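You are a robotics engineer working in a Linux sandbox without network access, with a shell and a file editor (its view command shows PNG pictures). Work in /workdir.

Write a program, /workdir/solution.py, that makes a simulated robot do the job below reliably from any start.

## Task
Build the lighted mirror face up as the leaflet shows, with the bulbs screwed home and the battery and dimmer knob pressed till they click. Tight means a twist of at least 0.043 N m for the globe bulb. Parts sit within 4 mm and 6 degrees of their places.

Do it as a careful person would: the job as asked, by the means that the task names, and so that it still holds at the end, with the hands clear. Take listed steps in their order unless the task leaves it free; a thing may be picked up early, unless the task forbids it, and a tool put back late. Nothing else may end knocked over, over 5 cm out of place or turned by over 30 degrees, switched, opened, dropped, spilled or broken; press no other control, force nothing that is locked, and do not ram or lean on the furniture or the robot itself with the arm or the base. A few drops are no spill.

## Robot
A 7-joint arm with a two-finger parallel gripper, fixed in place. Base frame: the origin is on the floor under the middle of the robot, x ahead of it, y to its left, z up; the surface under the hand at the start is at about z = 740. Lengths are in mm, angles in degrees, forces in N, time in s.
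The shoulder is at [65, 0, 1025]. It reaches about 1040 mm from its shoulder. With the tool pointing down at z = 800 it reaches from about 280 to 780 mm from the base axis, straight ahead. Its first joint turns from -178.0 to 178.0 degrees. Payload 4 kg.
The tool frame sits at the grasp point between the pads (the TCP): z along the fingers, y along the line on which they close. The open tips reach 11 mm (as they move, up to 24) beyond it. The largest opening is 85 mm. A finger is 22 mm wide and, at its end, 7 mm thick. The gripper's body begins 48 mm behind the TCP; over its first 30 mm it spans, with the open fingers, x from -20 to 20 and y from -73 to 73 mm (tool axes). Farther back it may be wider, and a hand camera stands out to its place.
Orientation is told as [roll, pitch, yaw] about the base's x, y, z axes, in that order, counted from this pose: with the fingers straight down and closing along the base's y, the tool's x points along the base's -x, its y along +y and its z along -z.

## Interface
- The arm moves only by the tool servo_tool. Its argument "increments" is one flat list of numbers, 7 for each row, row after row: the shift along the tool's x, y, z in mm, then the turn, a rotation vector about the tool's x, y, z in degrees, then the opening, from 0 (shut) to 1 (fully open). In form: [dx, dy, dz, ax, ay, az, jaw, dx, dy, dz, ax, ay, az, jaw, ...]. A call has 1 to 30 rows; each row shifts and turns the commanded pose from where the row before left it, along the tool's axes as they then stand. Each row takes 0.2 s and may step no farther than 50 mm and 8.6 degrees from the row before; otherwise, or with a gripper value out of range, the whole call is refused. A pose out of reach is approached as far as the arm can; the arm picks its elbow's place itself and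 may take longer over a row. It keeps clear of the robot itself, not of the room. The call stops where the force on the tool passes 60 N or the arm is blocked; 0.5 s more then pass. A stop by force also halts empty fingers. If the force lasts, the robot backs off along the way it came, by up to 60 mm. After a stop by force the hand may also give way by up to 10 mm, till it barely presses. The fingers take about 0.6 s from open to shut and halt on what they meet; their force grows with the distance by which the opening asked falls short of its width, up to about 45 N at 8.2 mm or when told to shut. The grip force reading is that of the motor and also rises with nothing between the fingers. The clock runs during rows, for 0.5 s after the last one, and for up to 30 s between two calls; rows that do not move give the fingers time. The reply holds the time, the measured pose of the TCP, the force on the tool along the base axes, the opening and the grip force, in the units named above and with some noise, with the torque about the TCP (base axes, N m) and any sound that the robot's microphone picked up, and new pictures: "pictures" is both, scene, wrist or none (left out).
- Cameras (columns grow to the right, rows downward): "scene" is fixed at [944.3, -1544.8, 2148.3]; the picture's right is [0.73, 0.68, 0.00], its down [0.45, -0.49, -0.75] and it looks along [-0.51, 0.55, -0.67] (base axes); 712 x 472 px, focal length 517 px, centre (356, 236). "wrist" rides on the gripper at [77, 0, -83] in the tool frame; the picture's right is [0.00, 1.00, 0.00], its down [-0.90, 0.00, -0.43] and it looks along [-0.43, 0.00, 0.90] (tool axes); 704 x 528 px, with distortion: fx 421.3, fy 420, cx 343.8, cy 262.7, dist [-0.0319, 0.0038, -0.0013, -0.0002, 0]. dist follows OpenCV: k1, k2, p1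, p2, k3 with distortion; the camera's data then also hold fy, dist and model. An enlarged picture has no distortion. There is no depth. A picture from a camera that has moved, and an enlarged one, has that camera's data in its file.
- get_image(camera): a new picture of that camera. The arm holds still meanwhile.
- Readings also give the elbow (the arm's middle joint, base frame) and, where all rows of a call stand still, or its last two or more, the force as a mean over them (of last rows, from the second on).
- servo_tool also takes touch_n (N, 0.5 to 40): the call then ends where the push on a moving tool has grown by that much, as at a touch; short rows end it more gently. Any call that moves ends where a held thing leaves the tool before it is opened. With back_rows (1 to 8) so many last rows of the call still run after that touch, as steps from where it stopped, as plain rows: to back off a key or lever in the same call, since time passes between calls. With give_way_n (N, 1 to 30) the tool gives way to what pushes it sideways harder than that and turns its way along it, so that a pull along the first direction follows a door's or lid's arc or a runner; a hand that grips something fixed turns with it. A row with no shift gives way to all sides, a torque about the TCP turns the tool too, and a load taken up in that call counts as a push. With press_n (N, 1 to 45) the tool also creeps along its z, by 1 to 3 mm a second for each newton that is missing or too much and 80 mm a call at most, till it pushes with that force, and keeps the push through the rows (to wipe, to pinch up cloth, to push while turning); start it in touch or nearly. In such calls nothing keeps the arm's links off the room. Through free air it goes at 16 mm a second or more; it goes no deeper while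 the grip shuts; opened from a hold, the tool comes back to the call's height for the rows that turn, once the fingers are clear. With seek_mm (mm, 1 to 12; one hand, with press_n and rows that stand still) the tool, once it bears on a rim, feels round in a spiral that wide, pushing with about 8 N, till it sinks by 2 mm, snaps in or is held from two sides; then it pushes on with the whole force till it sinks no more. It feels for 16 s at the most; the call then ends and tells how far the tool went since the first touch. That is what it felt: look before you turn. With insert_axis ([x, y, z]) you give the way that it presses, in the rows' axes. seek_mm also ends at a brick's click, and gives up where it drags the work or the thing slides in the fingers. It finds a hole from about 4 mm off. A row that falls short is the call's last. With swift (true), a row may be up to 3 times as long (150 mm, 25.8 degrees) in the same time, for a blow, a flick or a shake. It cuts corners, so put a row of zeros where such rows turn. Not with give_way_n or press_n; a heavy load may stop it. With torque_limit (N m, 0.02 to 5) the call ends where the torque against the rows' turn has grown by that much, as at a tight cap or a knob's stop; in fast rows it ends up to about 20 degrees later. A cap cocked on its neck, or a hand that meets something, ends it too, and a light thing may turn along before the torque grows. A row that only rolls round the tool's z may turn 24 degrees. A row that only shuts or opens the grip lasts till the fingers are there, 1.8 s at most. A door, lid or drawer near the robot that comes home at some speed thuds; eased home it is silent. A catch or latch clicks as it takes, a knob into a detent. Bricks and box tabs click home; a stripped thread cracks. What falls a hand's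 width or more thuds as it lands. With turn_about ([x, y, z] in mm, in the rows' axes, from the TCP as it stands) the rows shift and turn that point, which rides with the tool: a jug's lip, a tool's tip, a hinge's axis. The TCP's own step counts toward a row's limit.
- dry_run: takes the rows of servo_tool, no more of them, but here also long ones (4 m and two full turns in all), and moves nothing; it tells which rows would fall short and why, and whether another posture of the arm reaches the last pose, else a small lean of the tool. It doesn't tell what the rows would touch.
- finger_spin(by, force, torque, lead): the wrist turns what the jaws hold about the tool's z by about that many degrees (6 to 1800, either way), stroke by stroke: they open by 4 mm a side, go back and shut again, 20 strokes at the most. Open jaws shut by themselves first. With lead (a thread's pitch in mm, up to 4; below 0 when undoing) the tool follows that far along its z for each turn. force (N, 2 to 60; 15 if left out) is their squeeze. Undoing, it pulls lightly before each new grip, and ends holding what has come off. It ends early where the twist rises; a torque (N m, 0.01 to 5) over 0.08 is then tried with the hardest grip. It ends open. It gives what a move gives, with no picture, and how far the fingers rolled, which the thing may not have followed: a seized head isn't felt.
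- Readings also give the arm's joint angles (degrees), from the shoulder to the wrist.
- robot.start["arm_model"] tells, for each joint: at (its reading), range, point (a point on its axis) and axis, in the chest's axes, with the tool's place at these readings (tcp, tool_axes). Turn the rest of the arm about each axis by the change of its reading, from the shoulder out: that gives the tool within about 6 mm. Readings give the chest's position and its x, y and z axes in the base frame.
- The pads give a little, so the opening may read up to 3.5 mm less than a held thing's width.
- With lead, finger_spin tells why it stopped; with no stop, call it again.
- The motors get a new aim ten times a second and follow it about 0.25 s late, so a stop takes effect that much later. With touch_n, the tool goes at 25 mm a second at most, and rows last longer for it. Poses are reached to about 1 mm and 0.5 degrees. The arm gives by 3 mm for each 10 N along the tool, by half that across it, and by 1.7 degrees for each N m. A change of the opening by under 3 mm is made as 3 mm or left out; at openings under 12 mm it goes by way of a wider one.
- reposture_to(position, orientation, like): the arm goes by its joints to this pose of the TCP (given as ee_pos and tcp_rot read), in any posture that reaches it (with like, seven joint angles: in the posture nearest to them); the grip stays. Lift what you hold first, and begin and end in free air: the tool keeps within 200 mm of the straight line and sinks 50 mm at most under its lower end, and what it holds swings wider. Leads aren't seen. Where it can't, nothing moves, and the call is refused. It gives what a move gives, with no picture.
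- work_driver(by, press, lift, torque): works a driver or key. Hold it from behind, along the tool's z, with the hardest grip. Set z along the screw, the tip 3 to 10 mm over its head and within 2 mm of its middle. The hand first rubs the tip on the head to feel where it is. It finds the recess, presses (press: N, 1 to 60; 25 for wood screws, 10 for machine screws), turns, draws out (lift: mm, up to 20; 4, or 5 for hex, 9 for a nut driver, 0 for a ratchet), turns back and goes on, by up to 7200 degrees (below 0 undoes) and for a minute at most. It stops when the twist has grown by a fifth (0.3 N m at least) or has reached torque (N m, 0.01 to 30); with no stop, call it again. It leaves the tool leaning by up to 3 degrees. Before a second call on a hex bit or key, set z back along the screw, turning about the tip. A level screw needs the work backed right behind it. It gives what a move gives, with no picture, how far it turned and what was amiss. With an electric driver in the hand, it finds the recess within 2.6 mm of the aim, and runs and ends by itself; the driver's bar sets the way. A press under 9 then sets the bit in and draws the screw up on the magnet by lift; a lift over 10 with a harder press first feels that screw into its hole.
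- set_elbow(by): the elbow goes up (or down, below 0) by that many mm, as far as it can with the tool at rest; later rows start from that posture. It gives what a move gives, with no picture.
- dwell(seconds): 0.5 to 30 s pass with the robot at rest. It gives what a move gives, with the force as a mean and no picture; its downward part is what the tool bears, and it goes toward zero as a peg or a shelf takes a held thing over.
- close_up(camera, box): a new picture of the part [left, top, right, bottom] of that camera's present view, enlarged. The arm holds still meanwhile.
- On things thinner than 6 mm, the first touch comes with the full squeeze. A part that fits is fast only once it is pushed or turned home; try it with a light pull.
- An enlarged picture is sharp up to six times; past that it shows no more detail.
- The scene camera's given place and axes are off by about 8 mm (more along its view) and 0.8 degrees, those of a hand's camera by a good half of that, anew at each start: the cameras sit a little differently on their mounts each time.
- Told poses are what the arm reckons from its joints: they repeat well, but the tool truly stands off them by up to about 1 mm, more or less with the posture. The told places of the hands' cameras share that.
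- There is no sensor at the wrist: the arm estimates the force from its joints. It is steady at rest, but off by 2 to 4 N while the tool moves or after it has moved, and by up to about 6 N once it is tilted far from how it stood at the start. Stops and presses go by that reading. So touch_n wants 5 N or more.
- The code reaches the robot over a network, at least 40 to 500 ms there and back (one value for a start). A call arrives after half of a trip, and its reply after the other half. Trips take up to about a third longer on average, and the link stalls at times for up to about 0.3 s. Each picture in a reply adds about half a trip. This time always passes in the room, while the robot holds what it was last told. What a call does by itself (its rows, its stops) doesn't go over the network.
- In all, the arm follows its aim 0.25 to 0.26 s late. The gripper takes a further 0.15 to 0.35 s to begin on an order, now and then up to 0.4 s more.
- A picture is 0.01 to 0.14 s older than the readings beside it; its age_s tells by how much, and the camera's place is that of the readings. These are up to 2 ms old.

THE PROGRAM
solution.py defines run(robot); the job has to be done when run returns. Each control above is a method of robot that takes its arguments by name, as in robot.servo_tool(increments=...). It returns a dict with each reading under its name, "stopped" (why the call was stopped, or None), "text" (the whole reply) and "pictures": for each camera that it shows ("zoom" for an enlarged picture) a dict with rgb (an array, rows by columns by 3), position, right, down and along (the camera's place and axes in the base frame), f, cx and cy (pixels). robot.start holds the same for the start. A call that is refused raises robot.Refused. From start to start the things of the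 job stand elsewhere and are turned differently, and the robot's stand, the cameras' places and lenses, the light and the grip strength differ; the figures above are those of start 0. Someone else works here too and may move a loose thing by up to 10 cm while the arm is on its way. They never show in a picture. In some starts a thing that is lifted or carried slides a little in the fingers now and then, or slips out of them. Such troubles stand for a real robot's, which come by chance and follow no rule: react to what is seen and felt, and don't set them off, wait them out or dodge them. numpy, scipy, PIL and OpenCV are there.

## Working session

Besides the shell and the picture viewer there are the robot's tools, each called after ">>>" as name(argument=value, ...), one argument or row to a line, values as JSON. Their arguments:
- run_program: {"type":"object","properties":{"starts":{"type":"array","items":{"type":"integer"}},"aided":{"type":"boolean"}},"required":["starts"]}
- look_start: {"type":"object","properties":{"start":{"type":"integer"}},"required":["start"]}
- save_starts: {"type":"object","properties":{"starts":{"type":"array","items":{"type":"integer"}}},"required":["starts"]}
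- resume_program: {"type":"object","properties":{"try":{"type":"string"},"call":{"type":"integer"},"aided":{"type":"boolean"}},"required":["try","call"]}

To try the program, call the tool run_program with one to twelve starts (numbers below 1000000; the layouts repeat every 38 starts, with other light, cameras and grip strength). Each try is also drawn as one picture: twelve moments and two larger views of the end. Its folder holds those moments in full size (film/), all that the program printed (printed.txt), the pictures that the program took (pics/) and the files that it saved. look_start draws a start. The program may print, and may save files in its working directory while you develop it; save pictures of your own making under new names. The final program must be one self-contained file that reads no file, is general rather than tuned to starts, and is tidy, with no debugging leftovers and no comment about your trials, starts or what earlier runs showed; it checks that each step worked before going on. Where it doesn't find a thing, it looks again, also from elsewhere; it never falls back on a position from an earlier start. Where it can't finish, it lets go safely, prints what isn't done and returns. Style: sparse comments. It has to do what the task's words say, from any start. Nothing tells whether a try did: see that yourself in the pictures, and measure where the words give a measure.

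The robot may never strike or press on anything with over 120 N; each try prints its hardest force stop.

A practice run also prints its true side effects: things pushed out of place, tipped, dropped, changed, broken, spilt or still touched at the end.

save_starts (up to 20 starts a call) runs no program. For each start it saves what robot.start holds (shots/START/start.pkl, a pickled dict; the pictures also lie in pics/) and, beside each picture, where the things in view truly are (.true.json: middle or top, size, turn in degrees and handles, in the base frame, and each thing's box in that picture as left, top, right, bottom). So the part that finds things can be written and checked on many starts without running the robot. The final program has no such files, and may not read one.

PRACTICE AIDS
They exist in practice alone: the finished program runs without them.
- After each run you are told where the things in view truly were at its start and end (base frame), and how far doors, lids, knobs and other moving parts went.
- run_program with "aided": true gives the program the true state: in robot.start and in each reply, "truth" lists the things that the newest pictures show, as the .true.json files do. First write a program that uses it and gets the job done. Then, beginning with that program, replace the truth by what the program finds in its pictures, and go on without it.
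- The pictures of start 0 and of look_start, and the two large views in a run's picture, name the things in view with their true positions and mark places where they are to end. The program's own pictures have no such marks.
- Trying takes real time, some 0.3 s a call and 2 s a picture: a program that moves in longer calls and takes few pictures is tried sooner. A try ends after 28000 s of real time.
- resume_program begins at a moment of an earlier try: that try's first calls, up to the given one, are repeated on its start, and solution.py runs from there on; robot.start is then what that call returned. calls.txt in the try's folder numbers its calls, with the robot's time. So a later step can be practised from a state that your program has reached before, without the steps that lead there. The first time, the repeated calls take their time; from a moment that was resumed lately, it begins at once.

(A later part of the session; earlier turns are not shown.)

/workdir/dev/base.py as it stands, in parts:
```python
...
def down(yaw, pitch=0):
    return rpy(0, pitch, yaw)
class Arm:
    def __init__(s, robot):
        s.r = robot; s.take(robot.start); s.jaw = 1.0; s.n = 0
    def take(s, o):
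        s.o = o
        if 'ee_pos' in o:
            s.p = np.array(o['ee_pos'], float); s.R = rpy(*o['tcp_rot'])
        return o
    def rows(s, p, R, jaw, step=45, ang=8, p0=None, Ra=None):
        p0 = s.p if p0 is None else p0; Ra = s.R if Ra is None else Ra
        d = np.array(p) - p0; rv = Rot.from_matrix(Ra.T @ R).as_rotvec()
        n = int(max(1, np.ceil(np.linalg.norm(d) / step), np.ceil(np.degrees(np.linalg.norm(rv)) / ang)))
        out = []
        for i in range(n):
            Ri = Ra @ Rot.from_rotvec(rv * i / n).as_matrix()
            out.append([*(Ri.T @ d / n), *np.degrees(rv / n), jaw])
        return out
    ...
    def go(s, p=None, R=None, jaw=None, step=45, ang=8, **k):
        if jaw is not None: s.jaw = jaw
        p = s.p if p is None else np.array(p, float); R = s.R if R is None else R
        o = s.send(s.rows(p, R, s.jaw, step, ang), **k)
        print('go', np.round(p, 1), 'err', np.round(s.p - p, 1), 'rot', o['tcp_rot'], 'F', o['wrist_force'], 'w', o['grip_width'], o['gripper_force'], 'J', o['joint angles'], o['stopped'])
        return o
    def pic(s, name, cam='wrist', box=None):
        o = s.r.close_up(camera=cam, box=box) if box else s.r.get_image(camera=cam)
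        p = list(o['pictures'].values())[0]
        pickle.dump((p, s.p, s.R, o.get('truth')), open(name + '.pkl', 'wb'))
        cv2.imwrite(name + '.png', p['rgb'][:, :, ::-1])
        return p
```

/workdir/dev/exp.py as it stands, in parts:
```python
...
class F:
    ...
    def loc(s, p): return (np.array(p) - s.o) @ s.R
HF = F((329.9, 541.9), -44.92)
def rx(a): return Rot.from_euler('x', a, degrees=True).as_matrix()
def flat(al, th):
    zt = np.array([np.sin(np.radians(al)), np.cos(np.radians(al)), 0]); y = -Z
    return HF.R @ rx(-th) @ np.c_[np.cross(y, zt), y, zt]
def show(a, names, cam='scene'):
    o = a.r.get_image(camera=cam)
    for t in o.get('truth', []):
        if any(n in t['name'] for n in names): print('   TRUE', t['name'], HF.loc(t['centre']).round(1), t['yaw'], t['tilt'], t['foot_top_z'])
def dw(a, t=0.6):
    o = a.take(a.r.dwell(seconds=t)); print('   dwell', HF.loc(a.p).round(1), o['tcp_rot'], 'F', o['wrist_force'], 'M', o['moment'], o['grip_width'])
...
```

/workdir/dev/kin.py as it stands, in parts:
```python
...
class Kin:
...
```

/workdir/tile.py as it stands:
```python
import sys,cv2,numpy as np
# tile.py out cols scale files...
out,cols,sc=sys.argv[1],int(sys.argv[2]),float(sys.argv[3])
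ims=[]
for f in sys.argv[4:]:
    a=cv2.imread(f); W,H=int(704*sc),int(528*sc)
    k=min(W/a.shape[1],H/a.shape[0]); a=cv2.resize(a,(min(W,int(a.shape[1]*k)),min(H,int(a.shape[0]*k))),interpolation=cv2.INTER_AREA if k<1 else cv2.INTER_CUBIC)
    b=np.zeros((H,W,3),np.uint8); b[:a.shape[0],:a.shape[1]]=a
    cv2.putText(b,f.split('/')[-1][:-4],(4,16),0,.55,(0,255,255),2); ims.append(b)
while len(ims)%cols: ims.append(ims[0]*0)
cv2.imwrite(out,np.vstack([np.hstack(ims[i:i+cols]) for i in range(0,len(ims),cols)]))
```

>>> run_program(
  starts=[0],
  aided=true,
)

```text
start 0: the program ran to its end; ended at 37 s after 39 calls; force stops 0; side effects: glo pane is still touched; picture: runs/009_start0/film.png
truly, at the start (base frame, mm): mirror housing middle [330.0, 542.0, 777.0], turned -45.0 degrees; mirror pane middle [103.0, 733.0, 771.0], turned -45.0 degrees; trim ring middle [492.0, 151.0, 753.0], turned -11.0 degrees; trim ring middle [428.0, 340.0, 753.0], turned 18.0 degrees; trim ring middle [505.0, 232.0, 753.0], turned 43.0 degrees; trim ring middle [327.0, 339.0, 753.0], turned -105.0 degrees; trim ring middle [429.0, 226.0, 753.0], turned -78.0 degrees; trim ring middle [569.0, 250.0, 753.0], turned -136.0 degrees; battery pack middle [217.0, 386.0, 754.0], turned 179.0 degrees; globe bulb middle [460.0, 411.0, 775.0], turned -45.0 degrees; globe bulb middle [510.0, 361.0, 775.0], turned -45.0 degrees; globe bulb middle [559.0, 312.0, 775.0], turned -45.0 degrees; globe bulb middle [592.0, 484.0, 756.0], turned 76.0 degrees; globe bulb middle [559.0, 411.0, 775.0], turned -45.0 degrees; globe bulb middle [655.0, 348.0, 762.0], turned 24.0 degrees; black dimmer knob middle [76.0, 518.0, 751.0], turned -99.0 degrees
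truly, at the end (base frame, mm): mirror housing middle [330.0, 542.0, 777.0], turned -45.0 degrees; mirror pane middle [110.0, 739.0, 861.0], turned -45.0 degrees; trim ring middle [492.0, 151.0, 753.0], turned -10.0 degrees; trim ring middle [428.0, 340.0, 753.0], turned 18.0 degrees; trim ring middle [505.0, 232.0, 753.0], turned 43.0 degrees; trim ring middle [327.0, 339.0, 753.0], turned -105.0 degrees; trim ring middle [429.0, 226.0, 753.0], turned -78.0 degrees; trim ring middle [569.0, 250.0, 753.0], turned -136.0 degrees; battery pack middle [217.0, 386.0, 754.0], turned 179.0 degrees; globe bulb middle [460.0, 411.0, 775.0], turned -45.0 degrees; globe bulb middle [510.0, 361.0, 775.0], turned -45.0 degrees; globe bulb middle [559.0, 312.0, 775.0], turned -45.0 degrees; globe bulb middle [592.0, 484.0, 756.0], turned 76.0 degrees; globe bulb middle [559.0, 411.0, 775.0], turned -45.0 degrees; globe bulb middle [655.0, 348.0, 762.0], turned 24.0 degrees; black dimmer knob middle [76.0, 518.0, 751.0], turned -99.0 degrees
 28.0 0.1 J [108.0, 66.8, -38.4, 63.5, 96.9, 102.2, 148.9] None
   dwell [-340.5 -180.5  934.7] [-67.7, 5.6, 121.1] F [1.0, -0.7, -1.8] M [0.41, -0.01, 0.35] 28.0
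go [-31.1 658.2 799.1] err [ 0.2 -0.1 -0.5] rot [-67.8, 5.6, 121.0] F [0.8, -1.7, -1.1] w 28.0 0.1 J [107.9, 80.1, -37.4, 61.1, 102.1, 98.8, 139.9] None
   dwell [-337.3 -172.1  799. ] [-67.7, 5.6, 121.1] F [0.3, -1.2, -0.5] M [0.27, 0.09, 0.32] 28.0
go [  9.4 680.5 780.2] err [-0.4 -0.2  0.5] rot [-67.8, 6.0, 121.0] F [2.9, -1.5, 2.2] w 27.5 0.0 J [104.7, 81.4, -35.1, 60.2, 103.6, 94.6, 141.1] None
   dwell [-325.  -128.7  780.6] [-67.8, 6.0, 121.0] F [3.1, -1.1, 2.6] M [0.24, 0.27, 0.6] 27.5
   TRUE mirror pane [-295.6  -24.9  771. ] -45.0 0 [770.0, 773.0]
go [  8.3 679.3 802.6] err [-0.7 -0.  -0.6] rot [-79.2, 2.9, 120.7] F [-0.2, -1.8, -2.1] w 28.0 1.0 J [107.9, 83.9, -30.7, 60.1, 108.8, 100.2, 134.8] None
   dwell [-325.2 -130.3  802. ] [-79.2, 3.0, 120.7] F [-0.4, -1.8, -2.1] M [0.51, -0.03, 0.39] 28.0
   TRUE mirror pane [-294.9  -21.4  777. ] -45.0 6 [763.0, 790.0]
go [  8.3 679.3 802.6] err [-0.3 -0.3 -0.6] rot [-79.7, 2.8, 120.2] F [0.9, -0.7, -2.1] w 20.0 0.2 J [108.2, 84.3, -30.4, 59.3, 108.7, 100.5, 134.9] None
   dwell [-324.8 -130.1  802.1] [-79.7, 2.8, 120.2] F [0.8, -0.6, -2.1] M [0.37, -0.02, 0.42] 20.0
go [  8.3 679.3 802.6] err [0.8 0.7 0.6] rot [-79.2, 2.9, 120.2] F [0.2, -1.4, -1.1] w 12.0 0.2 J [107.9, 83.9, -30.6, 59.5, 108.5, 100.2, 135.1] None
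   dwell [-324.7 -128.9  803.1] [-79.2, 2.9, 120.2] F [0.4, -1.5, -1.0] M [0.36, 0.09, 0.42] 12.0
go [  8.3 679.3 802.6] err [-0.2 -0.3 -0.7] rot [-79.3, 2.7, 120.7] F [1.2, -1.9, 0.8] w 2.8 40.5 J [107.9, 83.8, -30.5, 60.3, 108.7, 100.2, 134.4] None
   dwell [-324.7 -130.1  801.8] [-79.4, 2.7, 120.7] F [1.1, -1.9, 0.8] M [0.36, 0.28, 0.61] 2.8
   TRUE mirror pane [-295.6  -19.2  780. ] -44.0 11 [758.0, 803.0]
go [  8.3 679.3 832.6] err [-0.8 -0.6  0.6] rot [-79.3, 2.5, 120.2] F [1.9, -3.1, -4.2] w 2.8 40.3 J [107.8, 80.4, -30.6, 61.9, 107.3, 100.8, 135.7] None
   dwell [-324.8 -130.9  832.7] [-79.4, 2.6, 120.2] F [1.9, -3.0, -4.2] M [0.42, 0.08, 0.54] 2.8
   TRUE mirror pane [-294.9  -20.   810. ] -45.0 11 [786.0, 834.0]
go [  8.3 679.3 862.6] err [0.6 0.2 0.1] rot [-89.6, 0.2, 120.0] F [2.7, -0.9, -5.0] w 2.8 40.2 J [107.8, 83.6, -31.9, 60.3, 116.7, 108.9, 134.3] None
   dwell [-324.7 -129.5  862.8] [-89.6, 0.2, 120.1] F [2.5, -1.0, -4.8] M [0.28, -0.02, 0.44] 2.8
   TRUE mirror pane [-294.9  -15.7  861. ] -45.0 1 [857.0, 864.0]
```

```bash
cd /workdir/runs/009_start0; head -14 printed.txt | cut -c1-220; python3 ../../tile.py /tmp/a.png 3 0.8 s0.png s1.png s3.png s5.png w0.png w1.png w3.png w4.png w5.png
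```

```text
[114.17817478  62.94413211 -22.52681139  64.00491743  84.88564482
  93.20869155 148.89546268]
go [ -23.7  541.4 1050. ] err [0.8 0.3 1. ] rot [0.1, 0.0, 30.1] F [0.6, -2.7, 0.7] w 28.0 0.2 J [93.5, 34.3, -10.4, 58.6, 5.8, 87.5, 107.8] None
every row is in reach
[ 25. 572. 960.]
repost [ 0.4 -0.1  0.2] [104.0, 48.6, -16.1, 61.3, 45.1, 90.3, 128.8] None
[-39. 654. 934.]
it found no way there; nothing moved
go [-39.2 653.7 933.9] err [0.6 0.8 0.4] rot [-67.8, 5.6, 121.1] F [1.1, -0.6, -2.0] w 28.0 0.1 J [108.0, 66.8, -38.4, 63.5, 96.9, 102.2, 148.9] None
   dwell [-340.5 -180.5  934.7] [-67.7, 5.6, 121.1] F [1.0, -0.7, -1.8] M [0.41, -0.01, 0.35] 28.0
go [-31.1 658.2 799.1] err [ 0.2 -0.1 -0.5] rot [-67.8, 5.6, 121.0] F [0.8, -1.7, -1.1] w 28.0 0.1 J [107.9, 80.1, -37.4, 61.1, 102.1, 98.8, 139.9] None
   dwell [-337.3 -172.1  799. ] [-67.7, 5.6, 121.1] F [0.3, -1.2, -0.5] M [0.27, 0.09, 0.32] 28.0
go [  9.4 680.5 780.2] err [-0.4 -0.2  0.5] rot [-67.8, 6.0, 121.0] F [2.9, -1.5, 2.2] w 27.5 0.0 J [104.7, 81.4, -35.1, 60.2, 103.6, 94.6, 141.1] None
   dwell [-325.  -128.7  780.6] [-67.8, 6.0, 121.0] F [3.1, -1.1, 2.6] M [0.24, 0.27, 0.6] 27.5
```

View /tmp/a.png

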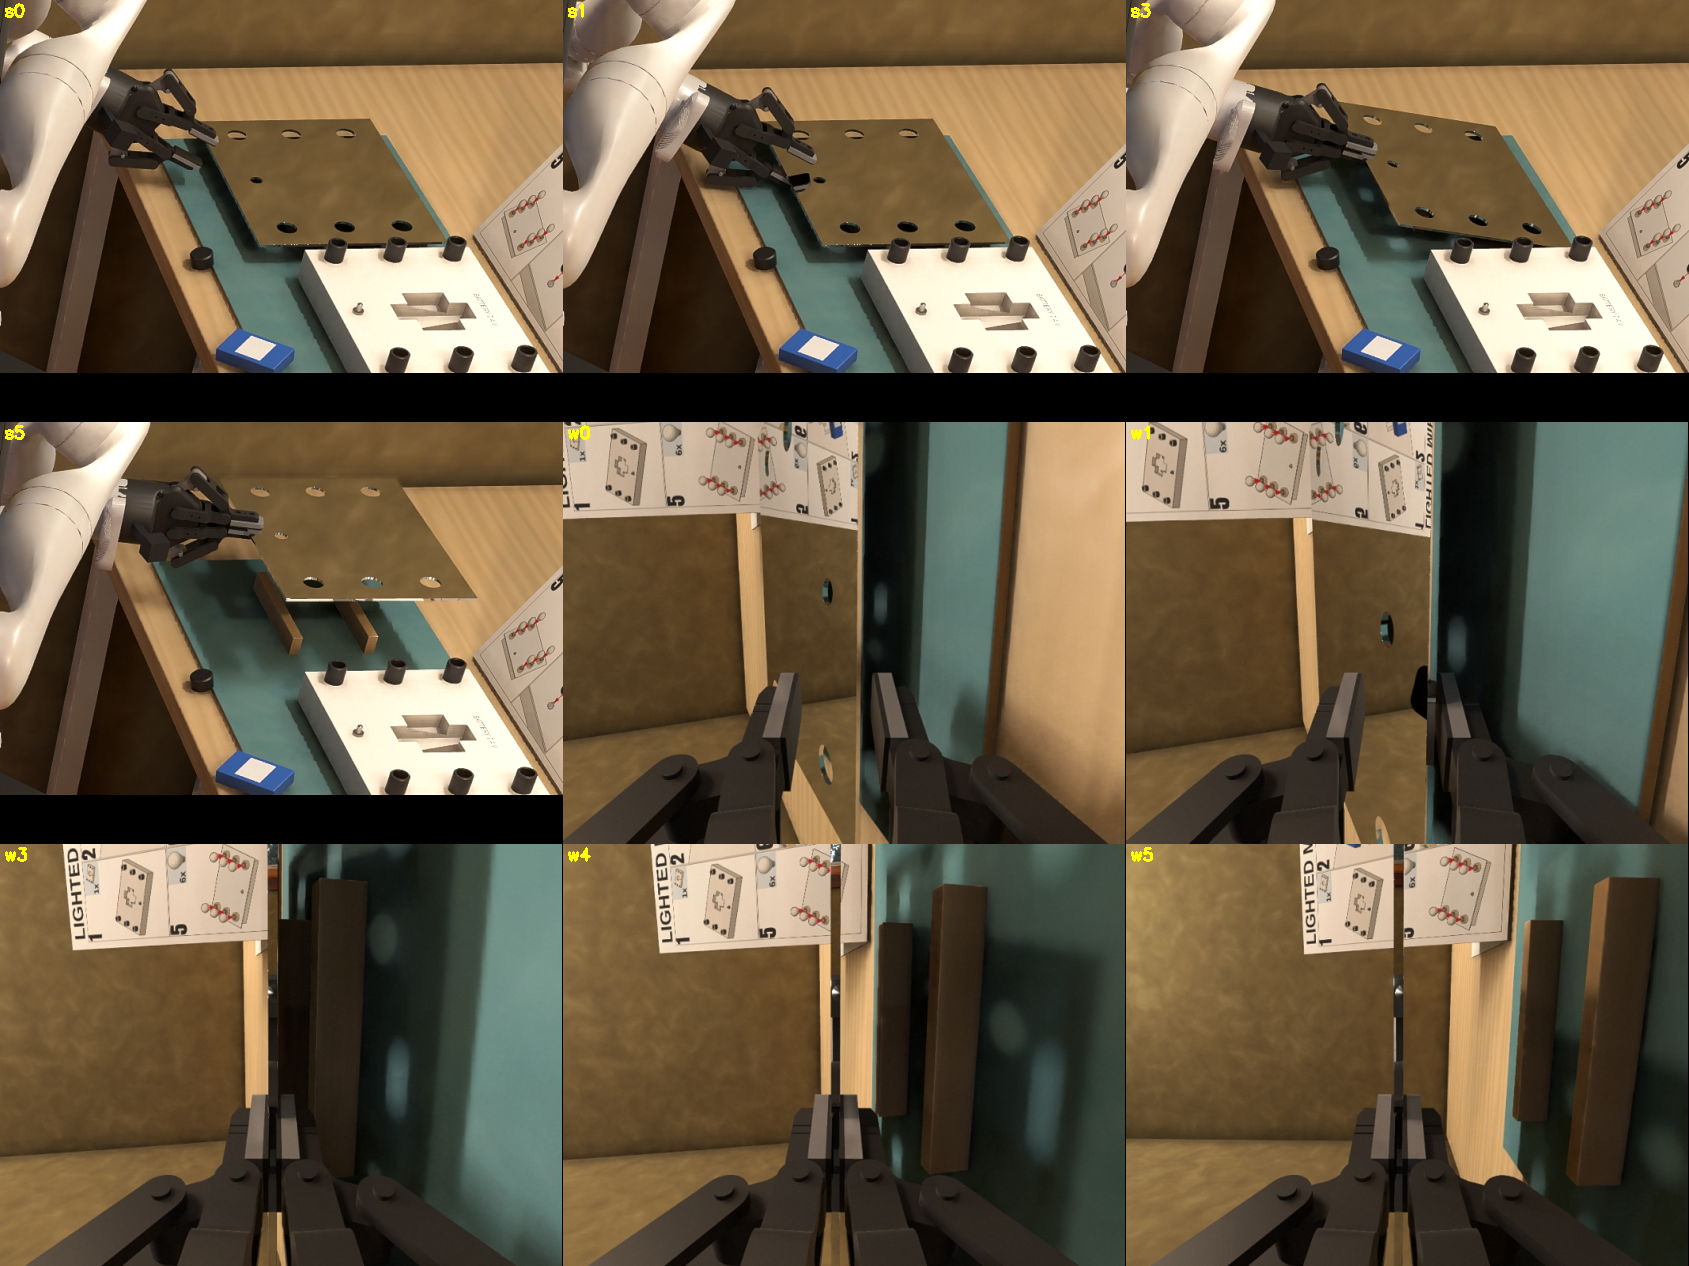

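```bash
cd /workdir
sed -i "s/print('go', np.round(p, 1), 'err'/if s.loud: print('go', np.round(p, 1), 'err'/; s/s.jaw = 1.0; s.n = 0/s.jaw = 1.0; s.loud = False/" dev/base.py
cat > dev/run.py <<'E'
def pane(a):
    o = a.r.get_image(camera='wrist')
    return [t for t in o['truth'] if 'pane' in t['name']][0]
def run(robot):
    a = Arm(robot); k = Kin(robot.start)
    al = 15; u0 = -30
    a.go(HF(-250, -250, 1050), down(30), jaw=28 / 85)
    first = True
    for th, depth, step, n in ((23, 2, 4, 1), (23, 2, 1, 1), (23, -8, 2, 1), (23, 10, 2, 1), (28, 2, 2, 2)):
        c = np.array([-295.3, -25]) if first else HF.loc(pane(a)['centre'])[:2]
        piv = HF(c[0] + u0, 24, 770)
        def edge(phi): return piv + HF.R @ rx(-phi) @ [0, c[1] - 110 - 24, 0]
        def at(phi, th, w, depth):
            R = flat(al, th)
            return edge(phi) + R @ [0, -w / 2, depth], R
        p, R = at(0, th, 26, depth)
        if first: a.go(p - R[:, 2] * 60 + 130 * Z, R)
        first = False
        print('case', th, depth, step, n, c.round(1))
        a.go(p - R[:, 2] * 45 - 1 * Z, R)
        a.go(p - 1 * Z, R, step=10); dw(a); show(a, ['pane'], 'wrist')
        if n == 2:
            a.go(*at(6, th, 28, depth), step=step, ang=step / 2); show(a, ['pane'], 'wrist')
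        a.go(*at(6, 11, 28, depth), step=step, ang=step / 2); show(a, ['pane'], 'wrist')
        dw(a, 5); show(a, ['pane'], 'wrist')
        a.go(p - 1 * Z, R, step=step, ang=step / 2); show(a, ['pane'], 'wrist')
        a.go(p - R[:, 2] * 45 - 1 * Z, R); show(a, ['pane'], 'wrist')
E
cat dev/base.py dev/kin.py dev/exp.py dev/run.py > solution.py
```

```text
(no output)
```

>>> run_program(
  starts=[0],
  aided=true,
)

```text
start 0: the program ran to its end; ended at 101 s after 68 calls; force stops 0; side effects: none; picture: runs/010_start0/film.png
truly, at the start (base frame, mm): mirror housing middle [330.0, 542.0, 777.0], turned -45.0 degrees; mirror pane middle [103.0, 733.0, 771.0], turned -45.0 degrees; trim ring middle [492.0, 151.0, 753.0], turned -11.0 degrees; trim ring middle [428.0, 340.0, 753.0], turned 18.0 degrees; trim ring middle [505.0, 232.0, 753.0], turned 43.0 degrees; trim ring middle [327.0, 339.0, 753.0], turned -105.0 degrees; trim ring middle [429.0, 226.0, 753.0], turned -78.0 degrees; trim ring middle [569.0, 250.0, 753.0], turned -136.0 degrees; battery pack middle [217.0, 386.0, 754.0], turned 179.0 degrees; globe bulb middle [460.0, 411.0, 775.0], turned -45.0 degrees; globe bulb middle [510.0, 361.0, 775.0], turned -45.0 degrees; globe bulb middle [559.0, 312.0, 775.0], turned -45.0 degrees; globe bulb middle [592.0, 484.0, 756.0], turned 76.0 degrees; globe bulb middle [559.0, 411.0, 775.0], turned -45.0 degrees; globe bulb middle [655.0, 348.0, 762.0], turned 24.0 degrees; black dimmer knob middle [76.0, 518.0, 751.0], turned -99.0 degrees
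truly, at the end (base frame, mm): mirror housing middle [330.0, 542.0, 777.0], turned -45.0 degrees; mirror pane middle [128.0, 752.0, 771.0], turned -46.0 degrees; trim ring middle [492.0, 151.0, 753.0], turned -11.0 degrees; trim ring middle [428.0, 340.0, 753.0], turned 18.0 degrees; trim ring middle [505.0, 232.0, 753.0], turned 43.0 degrees; trim ring middle [327.0, 339.0, 753.0], turned -105.0 degrees; trim ring middle [429.0, 226.0, 753.0], turned -78.0 degrees; trim ring middle [569.0, 250.0, 753.0], turned -136.0 degrees; battery pack middle [217.0, 386.0, 754.0], turned 179.0 degrees; globe bulb middle [460.0, 411.0, 775.0], turned -45.0 degrees; globe bulb middle [510.0, 361.0, 775.0], turned -45.0 degrees; globe bulb middle [559.0, 312.0, 775.0], turned -45.0 degrees; globe bulb middle [592.0, 484.0, 756.0], turned 76.0 degrees; globe bulb middle [559.0, 411.0, 775.0], turned -45.0 degrees; globe bulb middle [655.0, 348.0, 762.0], turned 23.0 degrees; project board middle [305.0, 517.0, 755.0], turned -45.0 degrees
 0.26] 28.0
   TRUE mirror pane [-295.6  -23.5  776. ] -45.0 6 [764.0, 789.0]
   TRUE mirror pane [-295.6  -22.1  771. ] -45.0 0 [770.0, 773.0]
   TRUE mirror pane [-295.6  -22.1  771. ] -45.0 0 [770.0, 773.0]
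case 23 2 1 1 [-295.6  -22.1]
   dwell [-325.4 -125.6  780.5] [-67.5, 6.0, 121.3] F [1.1, -1.7, 0.5] M [0.32, 0.25, 0.55] 27.5
   TRUE mirror pane [-295.6  -22.1  771. ] -45.0 0 [770.0, 773.0]
   TRUE mirror pane [-294.9  -18.5  776. ] -45.0 5 [764.0, 788.0]
   dwell [-325.4 -126.2  799.2] [-79.4, 2.5, 120.3] F [-0.3, -1.4, -3.6] M [0.46, -0.17, 0.4] 28.0
   TRUE mirror pane [-294.9  -18.5  776. ] -45.0 5 [764.0, 788.0]
   TRUE mirror pane [-294.2  -17.8  771. ] -45.0 0 [770.0, 773.0]
   TRUE mirror pane [-294.2  -17.8  771. ] -45.0 0 [770.0, 773.0]
case 23 -8 2 1 [-294.2  -17.8]
   dwell [-325.5 -129.3  783.5] [-67.4, 6.3, 121.2] F [0.3, -1.0, -1.5] M [0.34, 0.02, 0.4] 28.0
   TRUE mirror pane [-294.2  -17.8  771. ] -45.0 0 [770.0, 773.0]
   TRUE mirror pane [-294.2  -13.6  775. ] -45.0 5 [763.0, 787.0]
   dwell [-326.7 -132.3  801.1] [-79.2, 2.7, 120.2] F [0.1, 0.1, -2.9] M [0.38, -0.02, 0.22] 28.0
   TRUE mirror pane [-294.2  -13.6  775. ] -45.0 5 [763.0, 787.0]
   TRUE mirror pane [-293.5  -12.9  771. ] -45.0 0 [770.0, 773.0]
   TRUE mirror pane [-293.5  -12.9  771. ] -45.0 0 [770.0, 773.0]
case 23 10 2 1 [-293.5  -12.9]
   dwell [-322.9 -110.3  779.8] [-66.6, 5.6, 121.5] F [-2.3, -1.9, 3.4] M [0.02, 0.51, 0.25] 28.0
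   TRUE mirror pane [-293.5  -12.9  771. ] -45.0 0 [770.0, 773.0]
   TRUE mirror pane [-293.5  -10.1  775. ] -45.0 5 [763.0, 786.0]
   dwell [-322.1 -112.2  796.9] [-78.8, 3.1, 120.8] F [-4.8, -6.7, 5.0] M [-0.13, 0.68, 0.57] 28.5
   TRUE mirror pane [-292.8   -9.3  775. ] -45.0 5 [763.0, 786.0]
   TRUE mirror pane [-292.    -4.4  771. ] -45.0 0 [770.0, 773.0]
   TRUE mirror pane [-292.    -4.4  771. ] -45.0 0 [770.0, 773.0]
case 28 2 2 2 [-292.    -4.4]
   dwell [-321.2 -106.6  780.8] [-62.6, 7.2, 121.8] F [0.3, -0.6, -0.5] M [0.34, 0.03, 0.36] 28.0
   TRUE mirror pane [-292.    -4.4  771. ] -45.0 0 [770.0, 773.0]
   TRUE mirror pane [-292.    -1.6  774. ] -45.0 5 [763.0, 785.0]
   TRUE mirror pane [-292.     4.1  774. ] -46.0 6 [761.0, 786.0]
   dwell [-321.6 -109.2  798.4] [-79.2, 3.0, 120.4] F [1.7, -1.2, 0.1] M [0.28, 0.1, 0.49] 28.0
   TRUE mirror pane [-292.     4.1  774. ] -46.0 6 [761.0, 786.0]
   TRUE mirror pane [-291.3    6.2  771. ] -46.0 0 [770.0, 773.0]
   TRUE mirror pane [-291.3    6.2  771. ] -46.0 0 [770.0, 773.0]
```

```bash
cd /workdir
cat > dev/run.py <<'E'
def pane(a):
    o = a.r.get_image(camera='wrist')
    return [t for t in o['truth'] if 'pane' in t['name']][0]
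def run(robot):
    a = Arm(robot); k = Kin(robot.start)
    al = 15; u0 = -30
    a.go(HF(-250, -250, 1050), down(30), jaw=22 / 85)
    first = True
    for th, depth, step in ((27, 0, 3), (27, 0, 1.5), (27, -6, 3), (25, 3, 3)):
        c = np.array([-295.3, -25]) if first else HF.loc(pane(a)['centre'])[:2]
        piv = HF(c[0] + u0, 24, 770)
        def edge(phi): return piv + HF.R @ rx(-phi) @ [0, c[1] - 110 - 24, 0]
        def at(phi, th, w, depth):
            R = flat(al, th)
            return edge(phi) + R @ [0, -w / 2, depth], R
        p, R = at(0, th, 18, depth)
        if first: a.go(p - R[:, 2] * 60 + 130 * Z, R)
        first = False
        print('case', th, depth, step, c.round(1))
        a.go(p - R[:, 2] * 45, R, jaw=22 / 85)
        a.go(p, R, step=10); dw(a)
        a.go(p, R, jaw=0); dw(a); show(a, ['pane'], 'wrist'); a.pic('w%d' % depth)
        a.go(*at(11, 11, 3, depth), step=step, ang=step / 2); dw(a)
        p2 = a.p + 40 * Z
        a.go(p2, flat(al, 0), step=8, ang=2); dw(a)
        t = pane(a); print('   in tool', ((np.array(t['centre']) - a.p) @ HF.R).round(1), 'expected', (np.array([-u0, 110, 0]) - depth * np.array([np.sin(np.radians(al)), np.cos(np.radians(al)), 0])).round(1), t['yaw'], t['tilt'])
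        a.go(*at(11, 11, 3, depth), step=8, ang=2)
        a.go(p, R, step=step, ang=step / 2); dw(a)
        a.go(p, R, jaw=22 / 85)
        a.go(p - R[:, 2] * 45, R); show(a, ['pane'], 'wrist')
E
cat dev/base.py dev/kin.py dev/exp.py dev/run.py > solution.py
```

```text
(no output)
```

>>> run_program(
  starts=[0],
  aided=true,
)

```text
start 0: the program ran to its end; ended at 97 s after 77 calls; force stops 0; side effects: none; picture: runs/011_start0/film.png
truly, at the start (base frame, mm): mirror housing middle [330.0, 542.0, 777.0], turned -45.0 degrees; mirror pane middle [103.0, 733.0, 771.0], turned -45.0 degrees; trim ring middle [492.0, 151.0, 753.0], turned -11.0 degrees; trim ring middle [428.0, 340.0, 753.0], turned 18.0 degrees; trim ring middle [505.0, 232.0, 753.0], turned 43.0 degrees; trim ring middle [327.0, 339.0, 753.0], turned -105.0 degrees; trim ring middle [429.0, 226.0, 753.0], turned -78.0 degrees; trim ring middle [569.0, 250.0, 753.0], turned -136.0 degrees; battery pack middle [217.0, 386.0, 754.0], turned 179.0 degrees; globe bulb middle [460.0, 411.0, 775.0], turned -45.0 degrees; globe bulb middle [510.0, 361.0, 775.0], turned -45.0 degrees; globe bulb middle [559.0, 312.0, 775.0], turned -45.0 degrees; globe bulb middle [592.0, 484.0, 756.0], turned 76.0 degrees; globe bulb middle [559.0, 411.0, 775.0], turned -45.0 degrees; globe bulb middle [655.0, 348.0, 762.0], turned 24.0 degrees; black dimmer knob middle [76.0, 518.0, 751.0], turned -99.0 degrees
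truly, at the end (base frame, mm): mirror housing middle [330.0, 542.0, 777.0], turned -45.0 degrees; mirror pane middle [94.0, 738.0, 771.0], turned -38.0 degrees; trim ring middle [492.0, 151.0, 753.0], turned -10.0 degrees; trim ring middle [428.0, 340.0, 753.0], turned 18.0 degrees; trim ring middle [505.0, 232.0, 753.0], turned 43.0 degrees; trim ring middle [327.0, 339.0, 753.0], turned -105.0 degrees; trim ring middle [429.0, 226.0, 753.0], turned -78.0 degrees; trim ring middle [569.0, 250.0, 753.0], turned -136.0 degrees; battery pack middle [217.0, 386.0, 754.0], turned 179.0 degrees; globe bulb middle [460.0, 411.0, 775.0], turned -45.0 degrees; globe bulb middle [510.0, 361.0, 775.0], turned -45.0 degrees; globe bulb middle [559.0, 312.0, 775.0], turned -45.0 degrees; globe bulb middle [592.0, 484.0, 756.0], turned 76.0 degrees; globe bulb middle [559.0, 411.0, 775.0], turned -45.0 degrees; globe bulb middle [655.0, 348.0, 762.0], turned 24.0 degrees; project board middle [305.0, 517.0, 755.0], turned -45.0 degrees
3] M [1.02, -0.51, 0.37] 3.2
   dwell [-325.2 -131.4  836.5] [-88.3, 0.9, 120.3] F [1.2, -1.4, -4.5] M [0.31, 0.08, 0.44] 2.8
   in tool [ 28.9 110.1  -4.5] expected [ 30. 110.   0.] -44.0 2
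   dwell [-327.1 -129.8  787. ] [-66.9, 5.4, 121.4] F [1.1, -2.8, 8.9] M [1.45, -0.49, 0.5] 10.8
   TRUE mirror pane [-299.1  -22.8  771. ] -42.0 0 [770.0, 773.0]
case 27 0 1.5 [-299.1  -22.8]
   dwell [-330.5 -128.8  778.3] [-63.5, 6.8, 121.9] F [0.7, -1.4, -1.0] M [0.37, 0.1, 0.46] 21.5
   dwell [-330.  -128.   784.2] [-66.1, 6.0, 121.2] F [0.1, -3.9, 4.8] M [1.27, -0.79, 0.5] 13.2
   TRUE mirror pane [-299.8  -20.7  774. ] -42.0 3 [766.0, 781.0]
   dwell [-328.7 -127.4  799.5] [-78.7, 2.9, 120.8] F [3.0, 1.5, 3.2] M [1.06, -0.44, 0.47] 3.5
   dwell [-328.1 -128.7  834.9] [-88.3, 0.5, 119.9] F [0.1, -1.6, -5.5] M [0.35, -0.1, 0.4] 2.8
   in tool [ 31.1 109.4  -4.9] expected [ 30. 110.   0.] -42.0 2
   dwell [-330.5 -128.   787.1] [-67.2, 5.8, 121.3] F [0.2, -2.6, 7.0] M [1.5, -1.13, 0.46] 11.2
   TRUE mirror pane [-301.3  -24.9  771. ] -40.0 0 [770.0, 773.0]
case 27 -6 3 [-301.3  -24.9]
   dwell [-333.  -136.1  780.6] [-63.9, 6.6, 121.7] F [0.6, -1.1, 0.5] M [0.13, 0.35, 0.36] 22.5
   dwell [-333.9 -134.8  785.6] [-65.4, 6.1, 121.5] F [-0.7, -2.6, 3.7] M [1.01, -0.72, 0.35] 12.0
   TRUE mirror pane [-301.3  -22.1  774. ] -41.0 3 [766.0, 782.0]
   dwell [-332.4 -136.   800.7] [-78.9, 2.8, 120.5] F [2.7, 1.0, 1.8] M [0.95, -0.26, 0.41] 3.2
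   dwell [-332.5 -136.3  838.4] [-88.7, 0.6, 120.3] F [-0.2, -2.0, -3.5] M [0.24, 0.12, 0.36] 2.8
   in tool [ 32.  114.9  -4.4] expected [ 31.6 115.8   0. ] -40.0 2
   dwell [-334.5 -136.7  786.3] [-66.5, 6.1, 121.4] F [-1.0, -3.2, 7.4] M [1.12, -0.82, 0.22] 10.5
   TRUE mirror pane [-299.8  -20.7  771. ] -41.0 0 [770.0, 773.0]
case 25 3 3 [-299.8  -20.7]
   dwell [-328.9 -124.1  777.5] [-65.7, 6.2, 121.6] F [0.2, 0.2, -0.8] M [0.27, -0.07, 0.24] 22.5
   dwell [-330.1 -123.4  783.3] [-68.2, 5.4, 121.0] F [0.0, -2.4, 3.9] M [1.43, -1.08, 0.33] 14.0
   TRUE mirror pane [-300.5  -18.5  774. ] -41.0 3 [766.0, 782.0]
   dwell [-328.6 -121.7  799.1] [-78.9, 3.0, 120.1] F [2.0, 0.7, 2.8] M [1.05, -0.51, 0.37] 3.2
   dwell [-328.7 -123.3  833.6] [-88.1, 0.9, 120.7] F [-0.1, -2.3, -4.0] M [0.28, 0.12, 0.42] 2.8
   in tool [ 26.7 106.2  -4.6] expected [ 29.2 107.1   0. ] -40.0 2
   dwell [-331.1 -123.3  787.7] [-69.6, 5.5, 120.7] F [-1.2, -4.5, 10.5] M [1.54, -1.24, 0.37] 11.2
   TRUE mirror pane [-305.5  -27.7  771. ] -38.0 0 [770.0, 773.0]
```

```bash
cd /workdir; head -12 $(ls -d runs/*/ | tail -1)printed.txt
```

```text
case 27 0 3 [-295.3  -25. ]
   dwell [-326.7 -131.1  778.8] [-63.7, 6.8, 121.6] F [0.7, -2.2, 0.3] M [0.31, 0.23, 0.44] 22.0
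   dwell [-325.2 -129.8  783.7] [-66.1, 5.8, 121.4] F [1.0, -1.7, 3.6] M [1.16, -0.63, 0.14] 12.5
   TRUE mirror pane [-295.6  -22.1  774. ] -45.0 3 [767.0, 780.0]
   dwell [-325.4 -130.4  800.6] [-78.7, 3.0, 120.3] F [2.6, 0.0, 1.3] M [1.02, -0.51, 0.37] 3.2
   dwell [-325.2 -131.4  836.5] [-88.3, 0.9, 120.3] F [1.2, -1.4, -4.5] M [0.31, 0.08, 0.44] 2.8
   in tool [ 28.9 110.1  -4.5] expected [ 30. 110.   0.] -44.0 2
   dwell [-327.1 -129.8  787. ] [-66.9, 5.4, 121.4] F [1.1, -2.8, 8.9] M [1.45, -0.49, 0.5] 10.8
   TRUE mirror pane [-299.1  -22.8  771. ] -42.0 0 [770.0, 773.0]
case 27 0 1.5 [-299.1  -22.8]
   dwell [-330.5 -128.8  778.3] [-63.5, 6.8, 121.9] F [0.7, -1.4, -1.0] M [0.37, 0.1, 0.46] 21.5
   dwell [-330.  -128.   784.2] [-66.1, 6.0, 121.2] F [0.1, -3.9, 4.8] M [1.27, -0.79, 0.5] 13.2
```

```bash
cd /workdir
python3 - <<'E'
s=open('/workdir/dev/base.py').read()
s=s.replace("s.r = robot; s.take(robot.start);","s.r = robot; s.take(robot.start); s.sync();")
s=s.replace("    def rows(s,","    def sync(s):\n        s.cp, s.cR = s.p.copy(), s.R.copy()\n    def rows(s,")
s=s.replace("p0 = s.p if p0 is None else p0; Ra = s.R if Ra is None else Ra","p0 = s.cp if p0 is None else p0; Ra = s.cR if Ra is None else Ra")
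s=s.replace("p = s.p if p is None else np.array(p, float); R = s.R if R is None else R","p = s.cp if p is None else np.array(p, float); R = s.cR if R is None else R")
s=s.replace("        if s.loud","        s.cp, s.cR = p, R\n        if o['stopped']: s.sync()\n        if s.loud")
open('/workdir/dev/base.py','w').write(s)
E
cat > dev/run.py <<'E'
def pane(a):
    o = a.r.get_image(camera='wrist')
    return [t for t in o['truth'] if 'pane' in t['name']][0]
def err(a, tag=''):
    print(tag, 'err', (a.p - a.cp).round(1), np.degrees(Rot.from_matrix(a.R @ a.cR.T).as_rotvec()).round(1), a.o['wrist_force'], a.o['moment'], a.o['clock'])
def run(robot):
    a = Arm(robot); k = Kin(robot.start)
    al = 15; u0 = -30
    a.go(HF(-50, -100, 900), down(-30)); err(a); a.take(robot.dwell(seconds=1)); err(a)
    for d in ([.3, 0, 0], [.3, 0, 0], [.3, 0, 0], [-.3, 0, 0], [-.3, 0, 0], [0, 0, 0], [0, 0, 0], [0, 0, -20], [0, 0, -20], [0, 0, 40], [0, 0, -20], [30, 0, 0], [-30, 0, 0], [30, 0, 0], [-30, 0, 0]):
        a.go(a.cp + d); err(a, str(d))
    a.go(HF(-250, -250, 1050), down(30), jaw=22 / 85)
    th, depth, step = 27, 0, 3
    c = np.array([-295.3, -25]); piv = HF(c[0] + u0, 24, 770)
    def edge(phi): return piv + HF.R @ rx(-phi) @ [0, c[1] - 110 - 24, 0]
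    def at(phi, th, w, depth):
        R = flat(al, th)
        return edge(phi) + R @ [0, -w / 2, depth], R
    p, R = at(0, th, 18, depth)
    a.go(p - R[:, 2] * 60 + 130 * Z, R); err(a)
    a.go(p - R[:, 2] * 45, R, jaw=22 / 85); err(a)
    a.go(p, R, step=10); err(a)
    a.go(p, R, jaw=0)
    a.go(*at(11, 11, 3, depth), step=step, ang=step / 2)
    a.go(HF(c[0] + u0, -135, 860), flat(al, 8), step=8, ang=2)
    def ins(d, du=0, dv=0, phi=8):
        return HF(u0 + du, 68 + dv, 808 - d) + HF.R @ rx(-phi) @ [0, -178, 1.5], flat(al, phi)
    a.go(*ins(-10), step=20); err(a); show(a, ['pane', 'hous'], 'wrist'); print(HF.loc(a.p), a.o['joint angles'])
    a.pic('w0'); a.pic('s0', 'scene', box=[500, 125, 618, 213])
E
cat dev/base.py dev/kin.py dev/exp.py dev/run.py > solution.py
```

```text
(no output)
```

>>> run_program(
  starts=[0],
  aided=true,
)

```text
start 0: the program ran to its end; ended at 34 s after 28 calls; force stops 0; side effects: glo pane is still touched; picture: runs/012_start0/film.png
truly, at the start (base frame, mm): mirror housing middle [330.0, 542.0, 777.0], turned -45.0 degrees; mirror pane middle [103.0, 733.0, 771.0], turned -45.0 degrees; trim ring middle [492.0, 151.0, 753.0], turned -11.0 degrees; trim ring middle [428.0, 340.0, 753.0], turned 18.0 degrees; trim ring middle [505.0, 232.0, 753.0], turned 43.0 degrees; trim ring middle [327.0, 339.0, 753.0], turned -105.0 degrees; trim ring middle [429.0, 226.0, 753.0], turned -78.0 degrees; trim ring middle [569.0, 250.0, 753.0], turned -136.0 degrees; battery pack middle [217.0, 386.0, 754.0], turned 179.0 degrees; globe bulb middle [460.0, 411.0, 775.0], turned -45.0 degrees; globe bulb middle [510.0, 361.0, 775.0], turned -45.0 degrees; globe bulb middle [559.0, 312.0, 775.0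], turned -45.0 degrees; globe bulb middle [592.0, 484.0, 756.0], turned 76.0 degrees; globe bulb middle [559.0, 411.0, 775.0], turned -45.0 degrees; globe bulb middle [655.0, 348.0, 762.0], turned 24.0 degrees; black dimmer knob middle [76.0, 518.0, 751.0], turned -99.0 degrees
truly, at the end (base frame, mm): mirror housing middle [330.0, 542.0, 777.0], turned -45.0 degrees; mirror pane middle [330.0, 542.0, 827.0], turned -45.0 degrees; trim ring middle [492.0, 151.0, 753.0], turned -11.0 degrees; trim ring middle [428.0, 340.0, 753.0], turned 18.0 degrees; trim ring middle [505.0, 232.0, 753.0], turned 43.0 degrees; trim ring middle [327.0, 339.0, 753.0], turned -105.0 degrees; trim ring middle [429.0, 226.0, 753.0], turned -78.0 degrees; trim ring middle [569.0, 250.0, 753.0], turned -136.0 degrees; battery pack middle [217.0, 386.0, 754.0], turned 179.0 degrees; globe bulb middle [460.0, 411.0, 775.0], turned -45.0 degrees; globe bulb middle [510.0, 361.0, 775.0], turned -45.0 degrees; globe bulb middle [559.0, 312.0, 775.0], turned -45.0 degrees; globe bulb middle [592.0, 484.0, 756.0], turned 76.0 degrees; globe bulb middle [559.0, 411.0, 775.0], turned -45.0 degrees; globe bulb middle [655.0, 348.0, 762.0], turned 24.0 degrees; black dimmer knob middle [76.0, 518.0, 751.0], turned -99.0 degrees
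 err [-0.2  0.4 -0.1] [-0.1 -0.  -0.1] [0.2, -1.4, 1.0] [0.24, 0.08, 0.01] 1.6
 err [-0.1 -0.1  0.4] [-0.  -0.2  0. ] [0.8, -1.6, -0.1] [0.21, 0.18, -0.04] 3.1
[0.3, 0, 0] err [-0.4 -0.1  0.3] [-0.  -0.2  0. ] [0.8, -1.6, -0.1] [0.2, 0.19, -0.05] 3.9
[0.3, 0, 0] err [0.5 0.  0.6] [-0.  -0.2  0. ] [-0.9, -0.9, 0.3] [0.11, 0.01, -0.01] 4.6
[0.3, 0, 0] err [0.2 0.  0.5] [-0.  -0.2  0. ] [-0.9, -0.8, 0.3] [0.11, 0.0, 0.01] 5.4
[-0.3, 0, 0] err [0.5 0.  0.6] [-0.  -0.2  0. ] [-0.8, -0.8, 0.3] [0.12, 0.04, 0.0] 6.1
[-0.3, 0, 0] err [0.8 0.  0.6] [-0.  -0.2  0. ] [-0.8, -0.8, 0.4] [0.12, 0.03, 0.0] 6.9
[0, 0, 0] err [0.8 0.  0.6] [-0.  -0.2  0. ] [-0.8, -0.9, 0.4] [0.11, 0.04, 0.01] 7.7
[0, 0, 0] err [0.8 0.  0.6] [-0.  -0.2  0. ] [-0.8, -0.8, 0.4] [0.11, 0.04, 0.02] 8.4
[0, 0, -20] err [0.3 0.1 0.4] [-0.  -0.2  0. ] [1.4, 0.1, -2.2] [-0.02, 0.28, 0.05] 9.2
[0, 0, -20] err [-0.3 -0.3  0.7] [-0.  -0.2  0. ] [0.3, -1.7, 2.0] [0.25, 0.17, 0.0] 9.9
[0, 0, 40] err [ 0.2 -0.6  0.8] [ 0.1 -0.3  0. ] [-0.3, -2.5, 0.8] [0.33, -0.03, 0.03] 10.7
[0, 0, -20] err [ 0.2 -0.2  0.5] [-0.  -0.2  0. ] [1.7, -1.4, -0.1] [0.22, 0.26, 0.01] 11.4
[30, 0, 0] err [ 0.4 -0.5  0. ] [-0.  -0.1  0. ] [0.5, -1.8, -0.5] [0.17, 0.16, -0.08] 12.2
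[-30, 0, 0] err [0.3 0.  0.5] [-0.1 -0.2  0.1] [1.1, -2.5, 0.5] [0.36, 0.25, -0.06] 12.9
[30, 0, 0] err [-0.2 -0.2  0. ] [-0.2  0.1  0.2] [-1.1, -1.0, -0.3] [0.09, -0.13, -0.06] 13.7
[-30, 0, 0] err [ 0.5 -0.4  0.6] [-0.1 -0.2 -0. ] [0.7, -1.7, 0.2] [0.29, 0.19, 0.09] 14.4
 err [-0.2 -0.5 -0.8] [-0.3 -0.1  0. ] [1.2, -1.2, 0.2] [0.28, 0.22, 0.48] 21.1
 err [ 0.1 -0.4 -0.6] [-0.2  0.  -0.1] [0.3, -2.9, -0.9] [0.38, 0.11, 0.6] 22.6
 err [ 0.7 -0.8 -0.9] [-0.2  0.1 -0.1] [0.9, -0.9, 0.5] [0.17, 0.24, 0.39] 24.2
 err [ 0.7 -0.3 -1.3] [-0.2 -0.1 -0.2] [0.6, -1.1, -4.9] [0.32, 0.0, 0.31] 34.1
   TRUE mirror housing [0.00e+00 1.00e-01 7.77e+02] -45.0 0 [746.0, 808.0]
   TRUE mirror pane [0.00e+00 1.00e-01 8.27e+02] -45.0 8 [809.0, 845.0]
[ -29.28323657 -107.72229136  843.        ] [93.6, 67.9, -15.4, 120.4, 109.2, 98.3, 90.1]
```

```bash
cd /workdir; cat >> dev/exp.py <<'E'
def truth(a, name):
    o = a.r.get_image(camera='wrist')
    return [t for t in o['truth'] if name in t['name']]
def err(a, tag=''):
    print(tag, 'e', ((a.p - a.cp) @ HF.R).round(1), (np.degrees(Rot.from_matrix(a.R @ a.cR.T).as_rotvec()) @ HF.R).round(1), 'F', (a.o['wrist_force'] @ HF.R).round(1), 'M', (a.o['moment'] @ HF.R).round(2), a.o['grip_width'], a.o['stopped'] or '', *[l for l in a.o['text'].split('\n') if l.split(':')[0] not in ('clock','ee_pos','tcp_rot','wrist_force','moment','grip_width','gripper_force','joint angles','elbow','chest position','chest axes',"joints allow a turn about the tool's z of")])
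E
cat > dev/run.py <<'E'
def run(robot):
    a = Arm(robot); a.jaw = 0
    al = 15; u0 = -30
    def ins(d, du=0, dv=0, phi=8):
        return HF(u0 + du, 68 + dv, 808 - d) + HF.R @ rx(-phi) @ [0, -178, 1.5], flat(al, phi)
    a.cp, a.cR = ins(-10)
    for du, dv in ((0, 0), (2, 0), (3, 0), (5, 0), (-2, 0), (-3, 0), (0, 2), (0, 3), (0, 5), (0, -2), (0, -3), (0, 0)):
        a.go(*ins(-5, du, dv)); m = np.array(a.o['moment']); f = np.array(a.o['wrist_force'])
        a.go(*ins(7, du, dv), step=3); print(du, dv, 'dM', ((a.o['moment'] - m) @ HF.R).round(2), 'dF', ((a.o['wrist_force'] - f) @ HF.R).round(1), (np.degrees(Rot.from_matrix(a.R @ a.cR.T).as_rotvec()) @ HF.R).round(1), a.o['grip_width'], (a.o['moment'] @ HF.R).round(2))
        if (du, dv) in ((0, 0), (5, 0)): a.pic(f'w{du}')
        a.go(*ins(-5, du, dv), step=6)
    show(a, ['pane', 'hous'], 'wrist')
    a.go(*ins(14), step=3); err(a)
    def edge(z, th, depth, w=22):
        R = flat(al, th); return HF(u0, -110, z) + R @ [0, -w / 2, depth], R
    a.go(*edge(808, 27, 0), jaw=22 / 85, step=3, ang=3); err(a); show(a, ['pane'], 'wrist'); a.pic('s1', 'scene', box=[500, 125, 618, 213])
    a.go(*edge(800, 35, -12), step=3, ang=3); err(a); show(a, ['pane'], 'wrist'); a.pic('s2', 'scene', box=[500, 125, 618, 213])
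    a.go(*edge(783, 35, -14), step=3, ang=3); err(a); show(a, ['pane'], 'wrist'); a.pic('s3', 'scene', box=[500, 125, 618, 213])
    a.go(*edge(783, 35, -60), step=10); err(a); show(a, ['pane', 'hous'], 'wrist')
    a.go(a.cp + 100 * Z)
    a.go(HF(0, -60, 960), down(30, 10), jaw=1); a.pic('w9')
E
cat dev/base.py dev/kin.py dev/exp.py dev/run.py > solution.py
```

```text
(no output)
```

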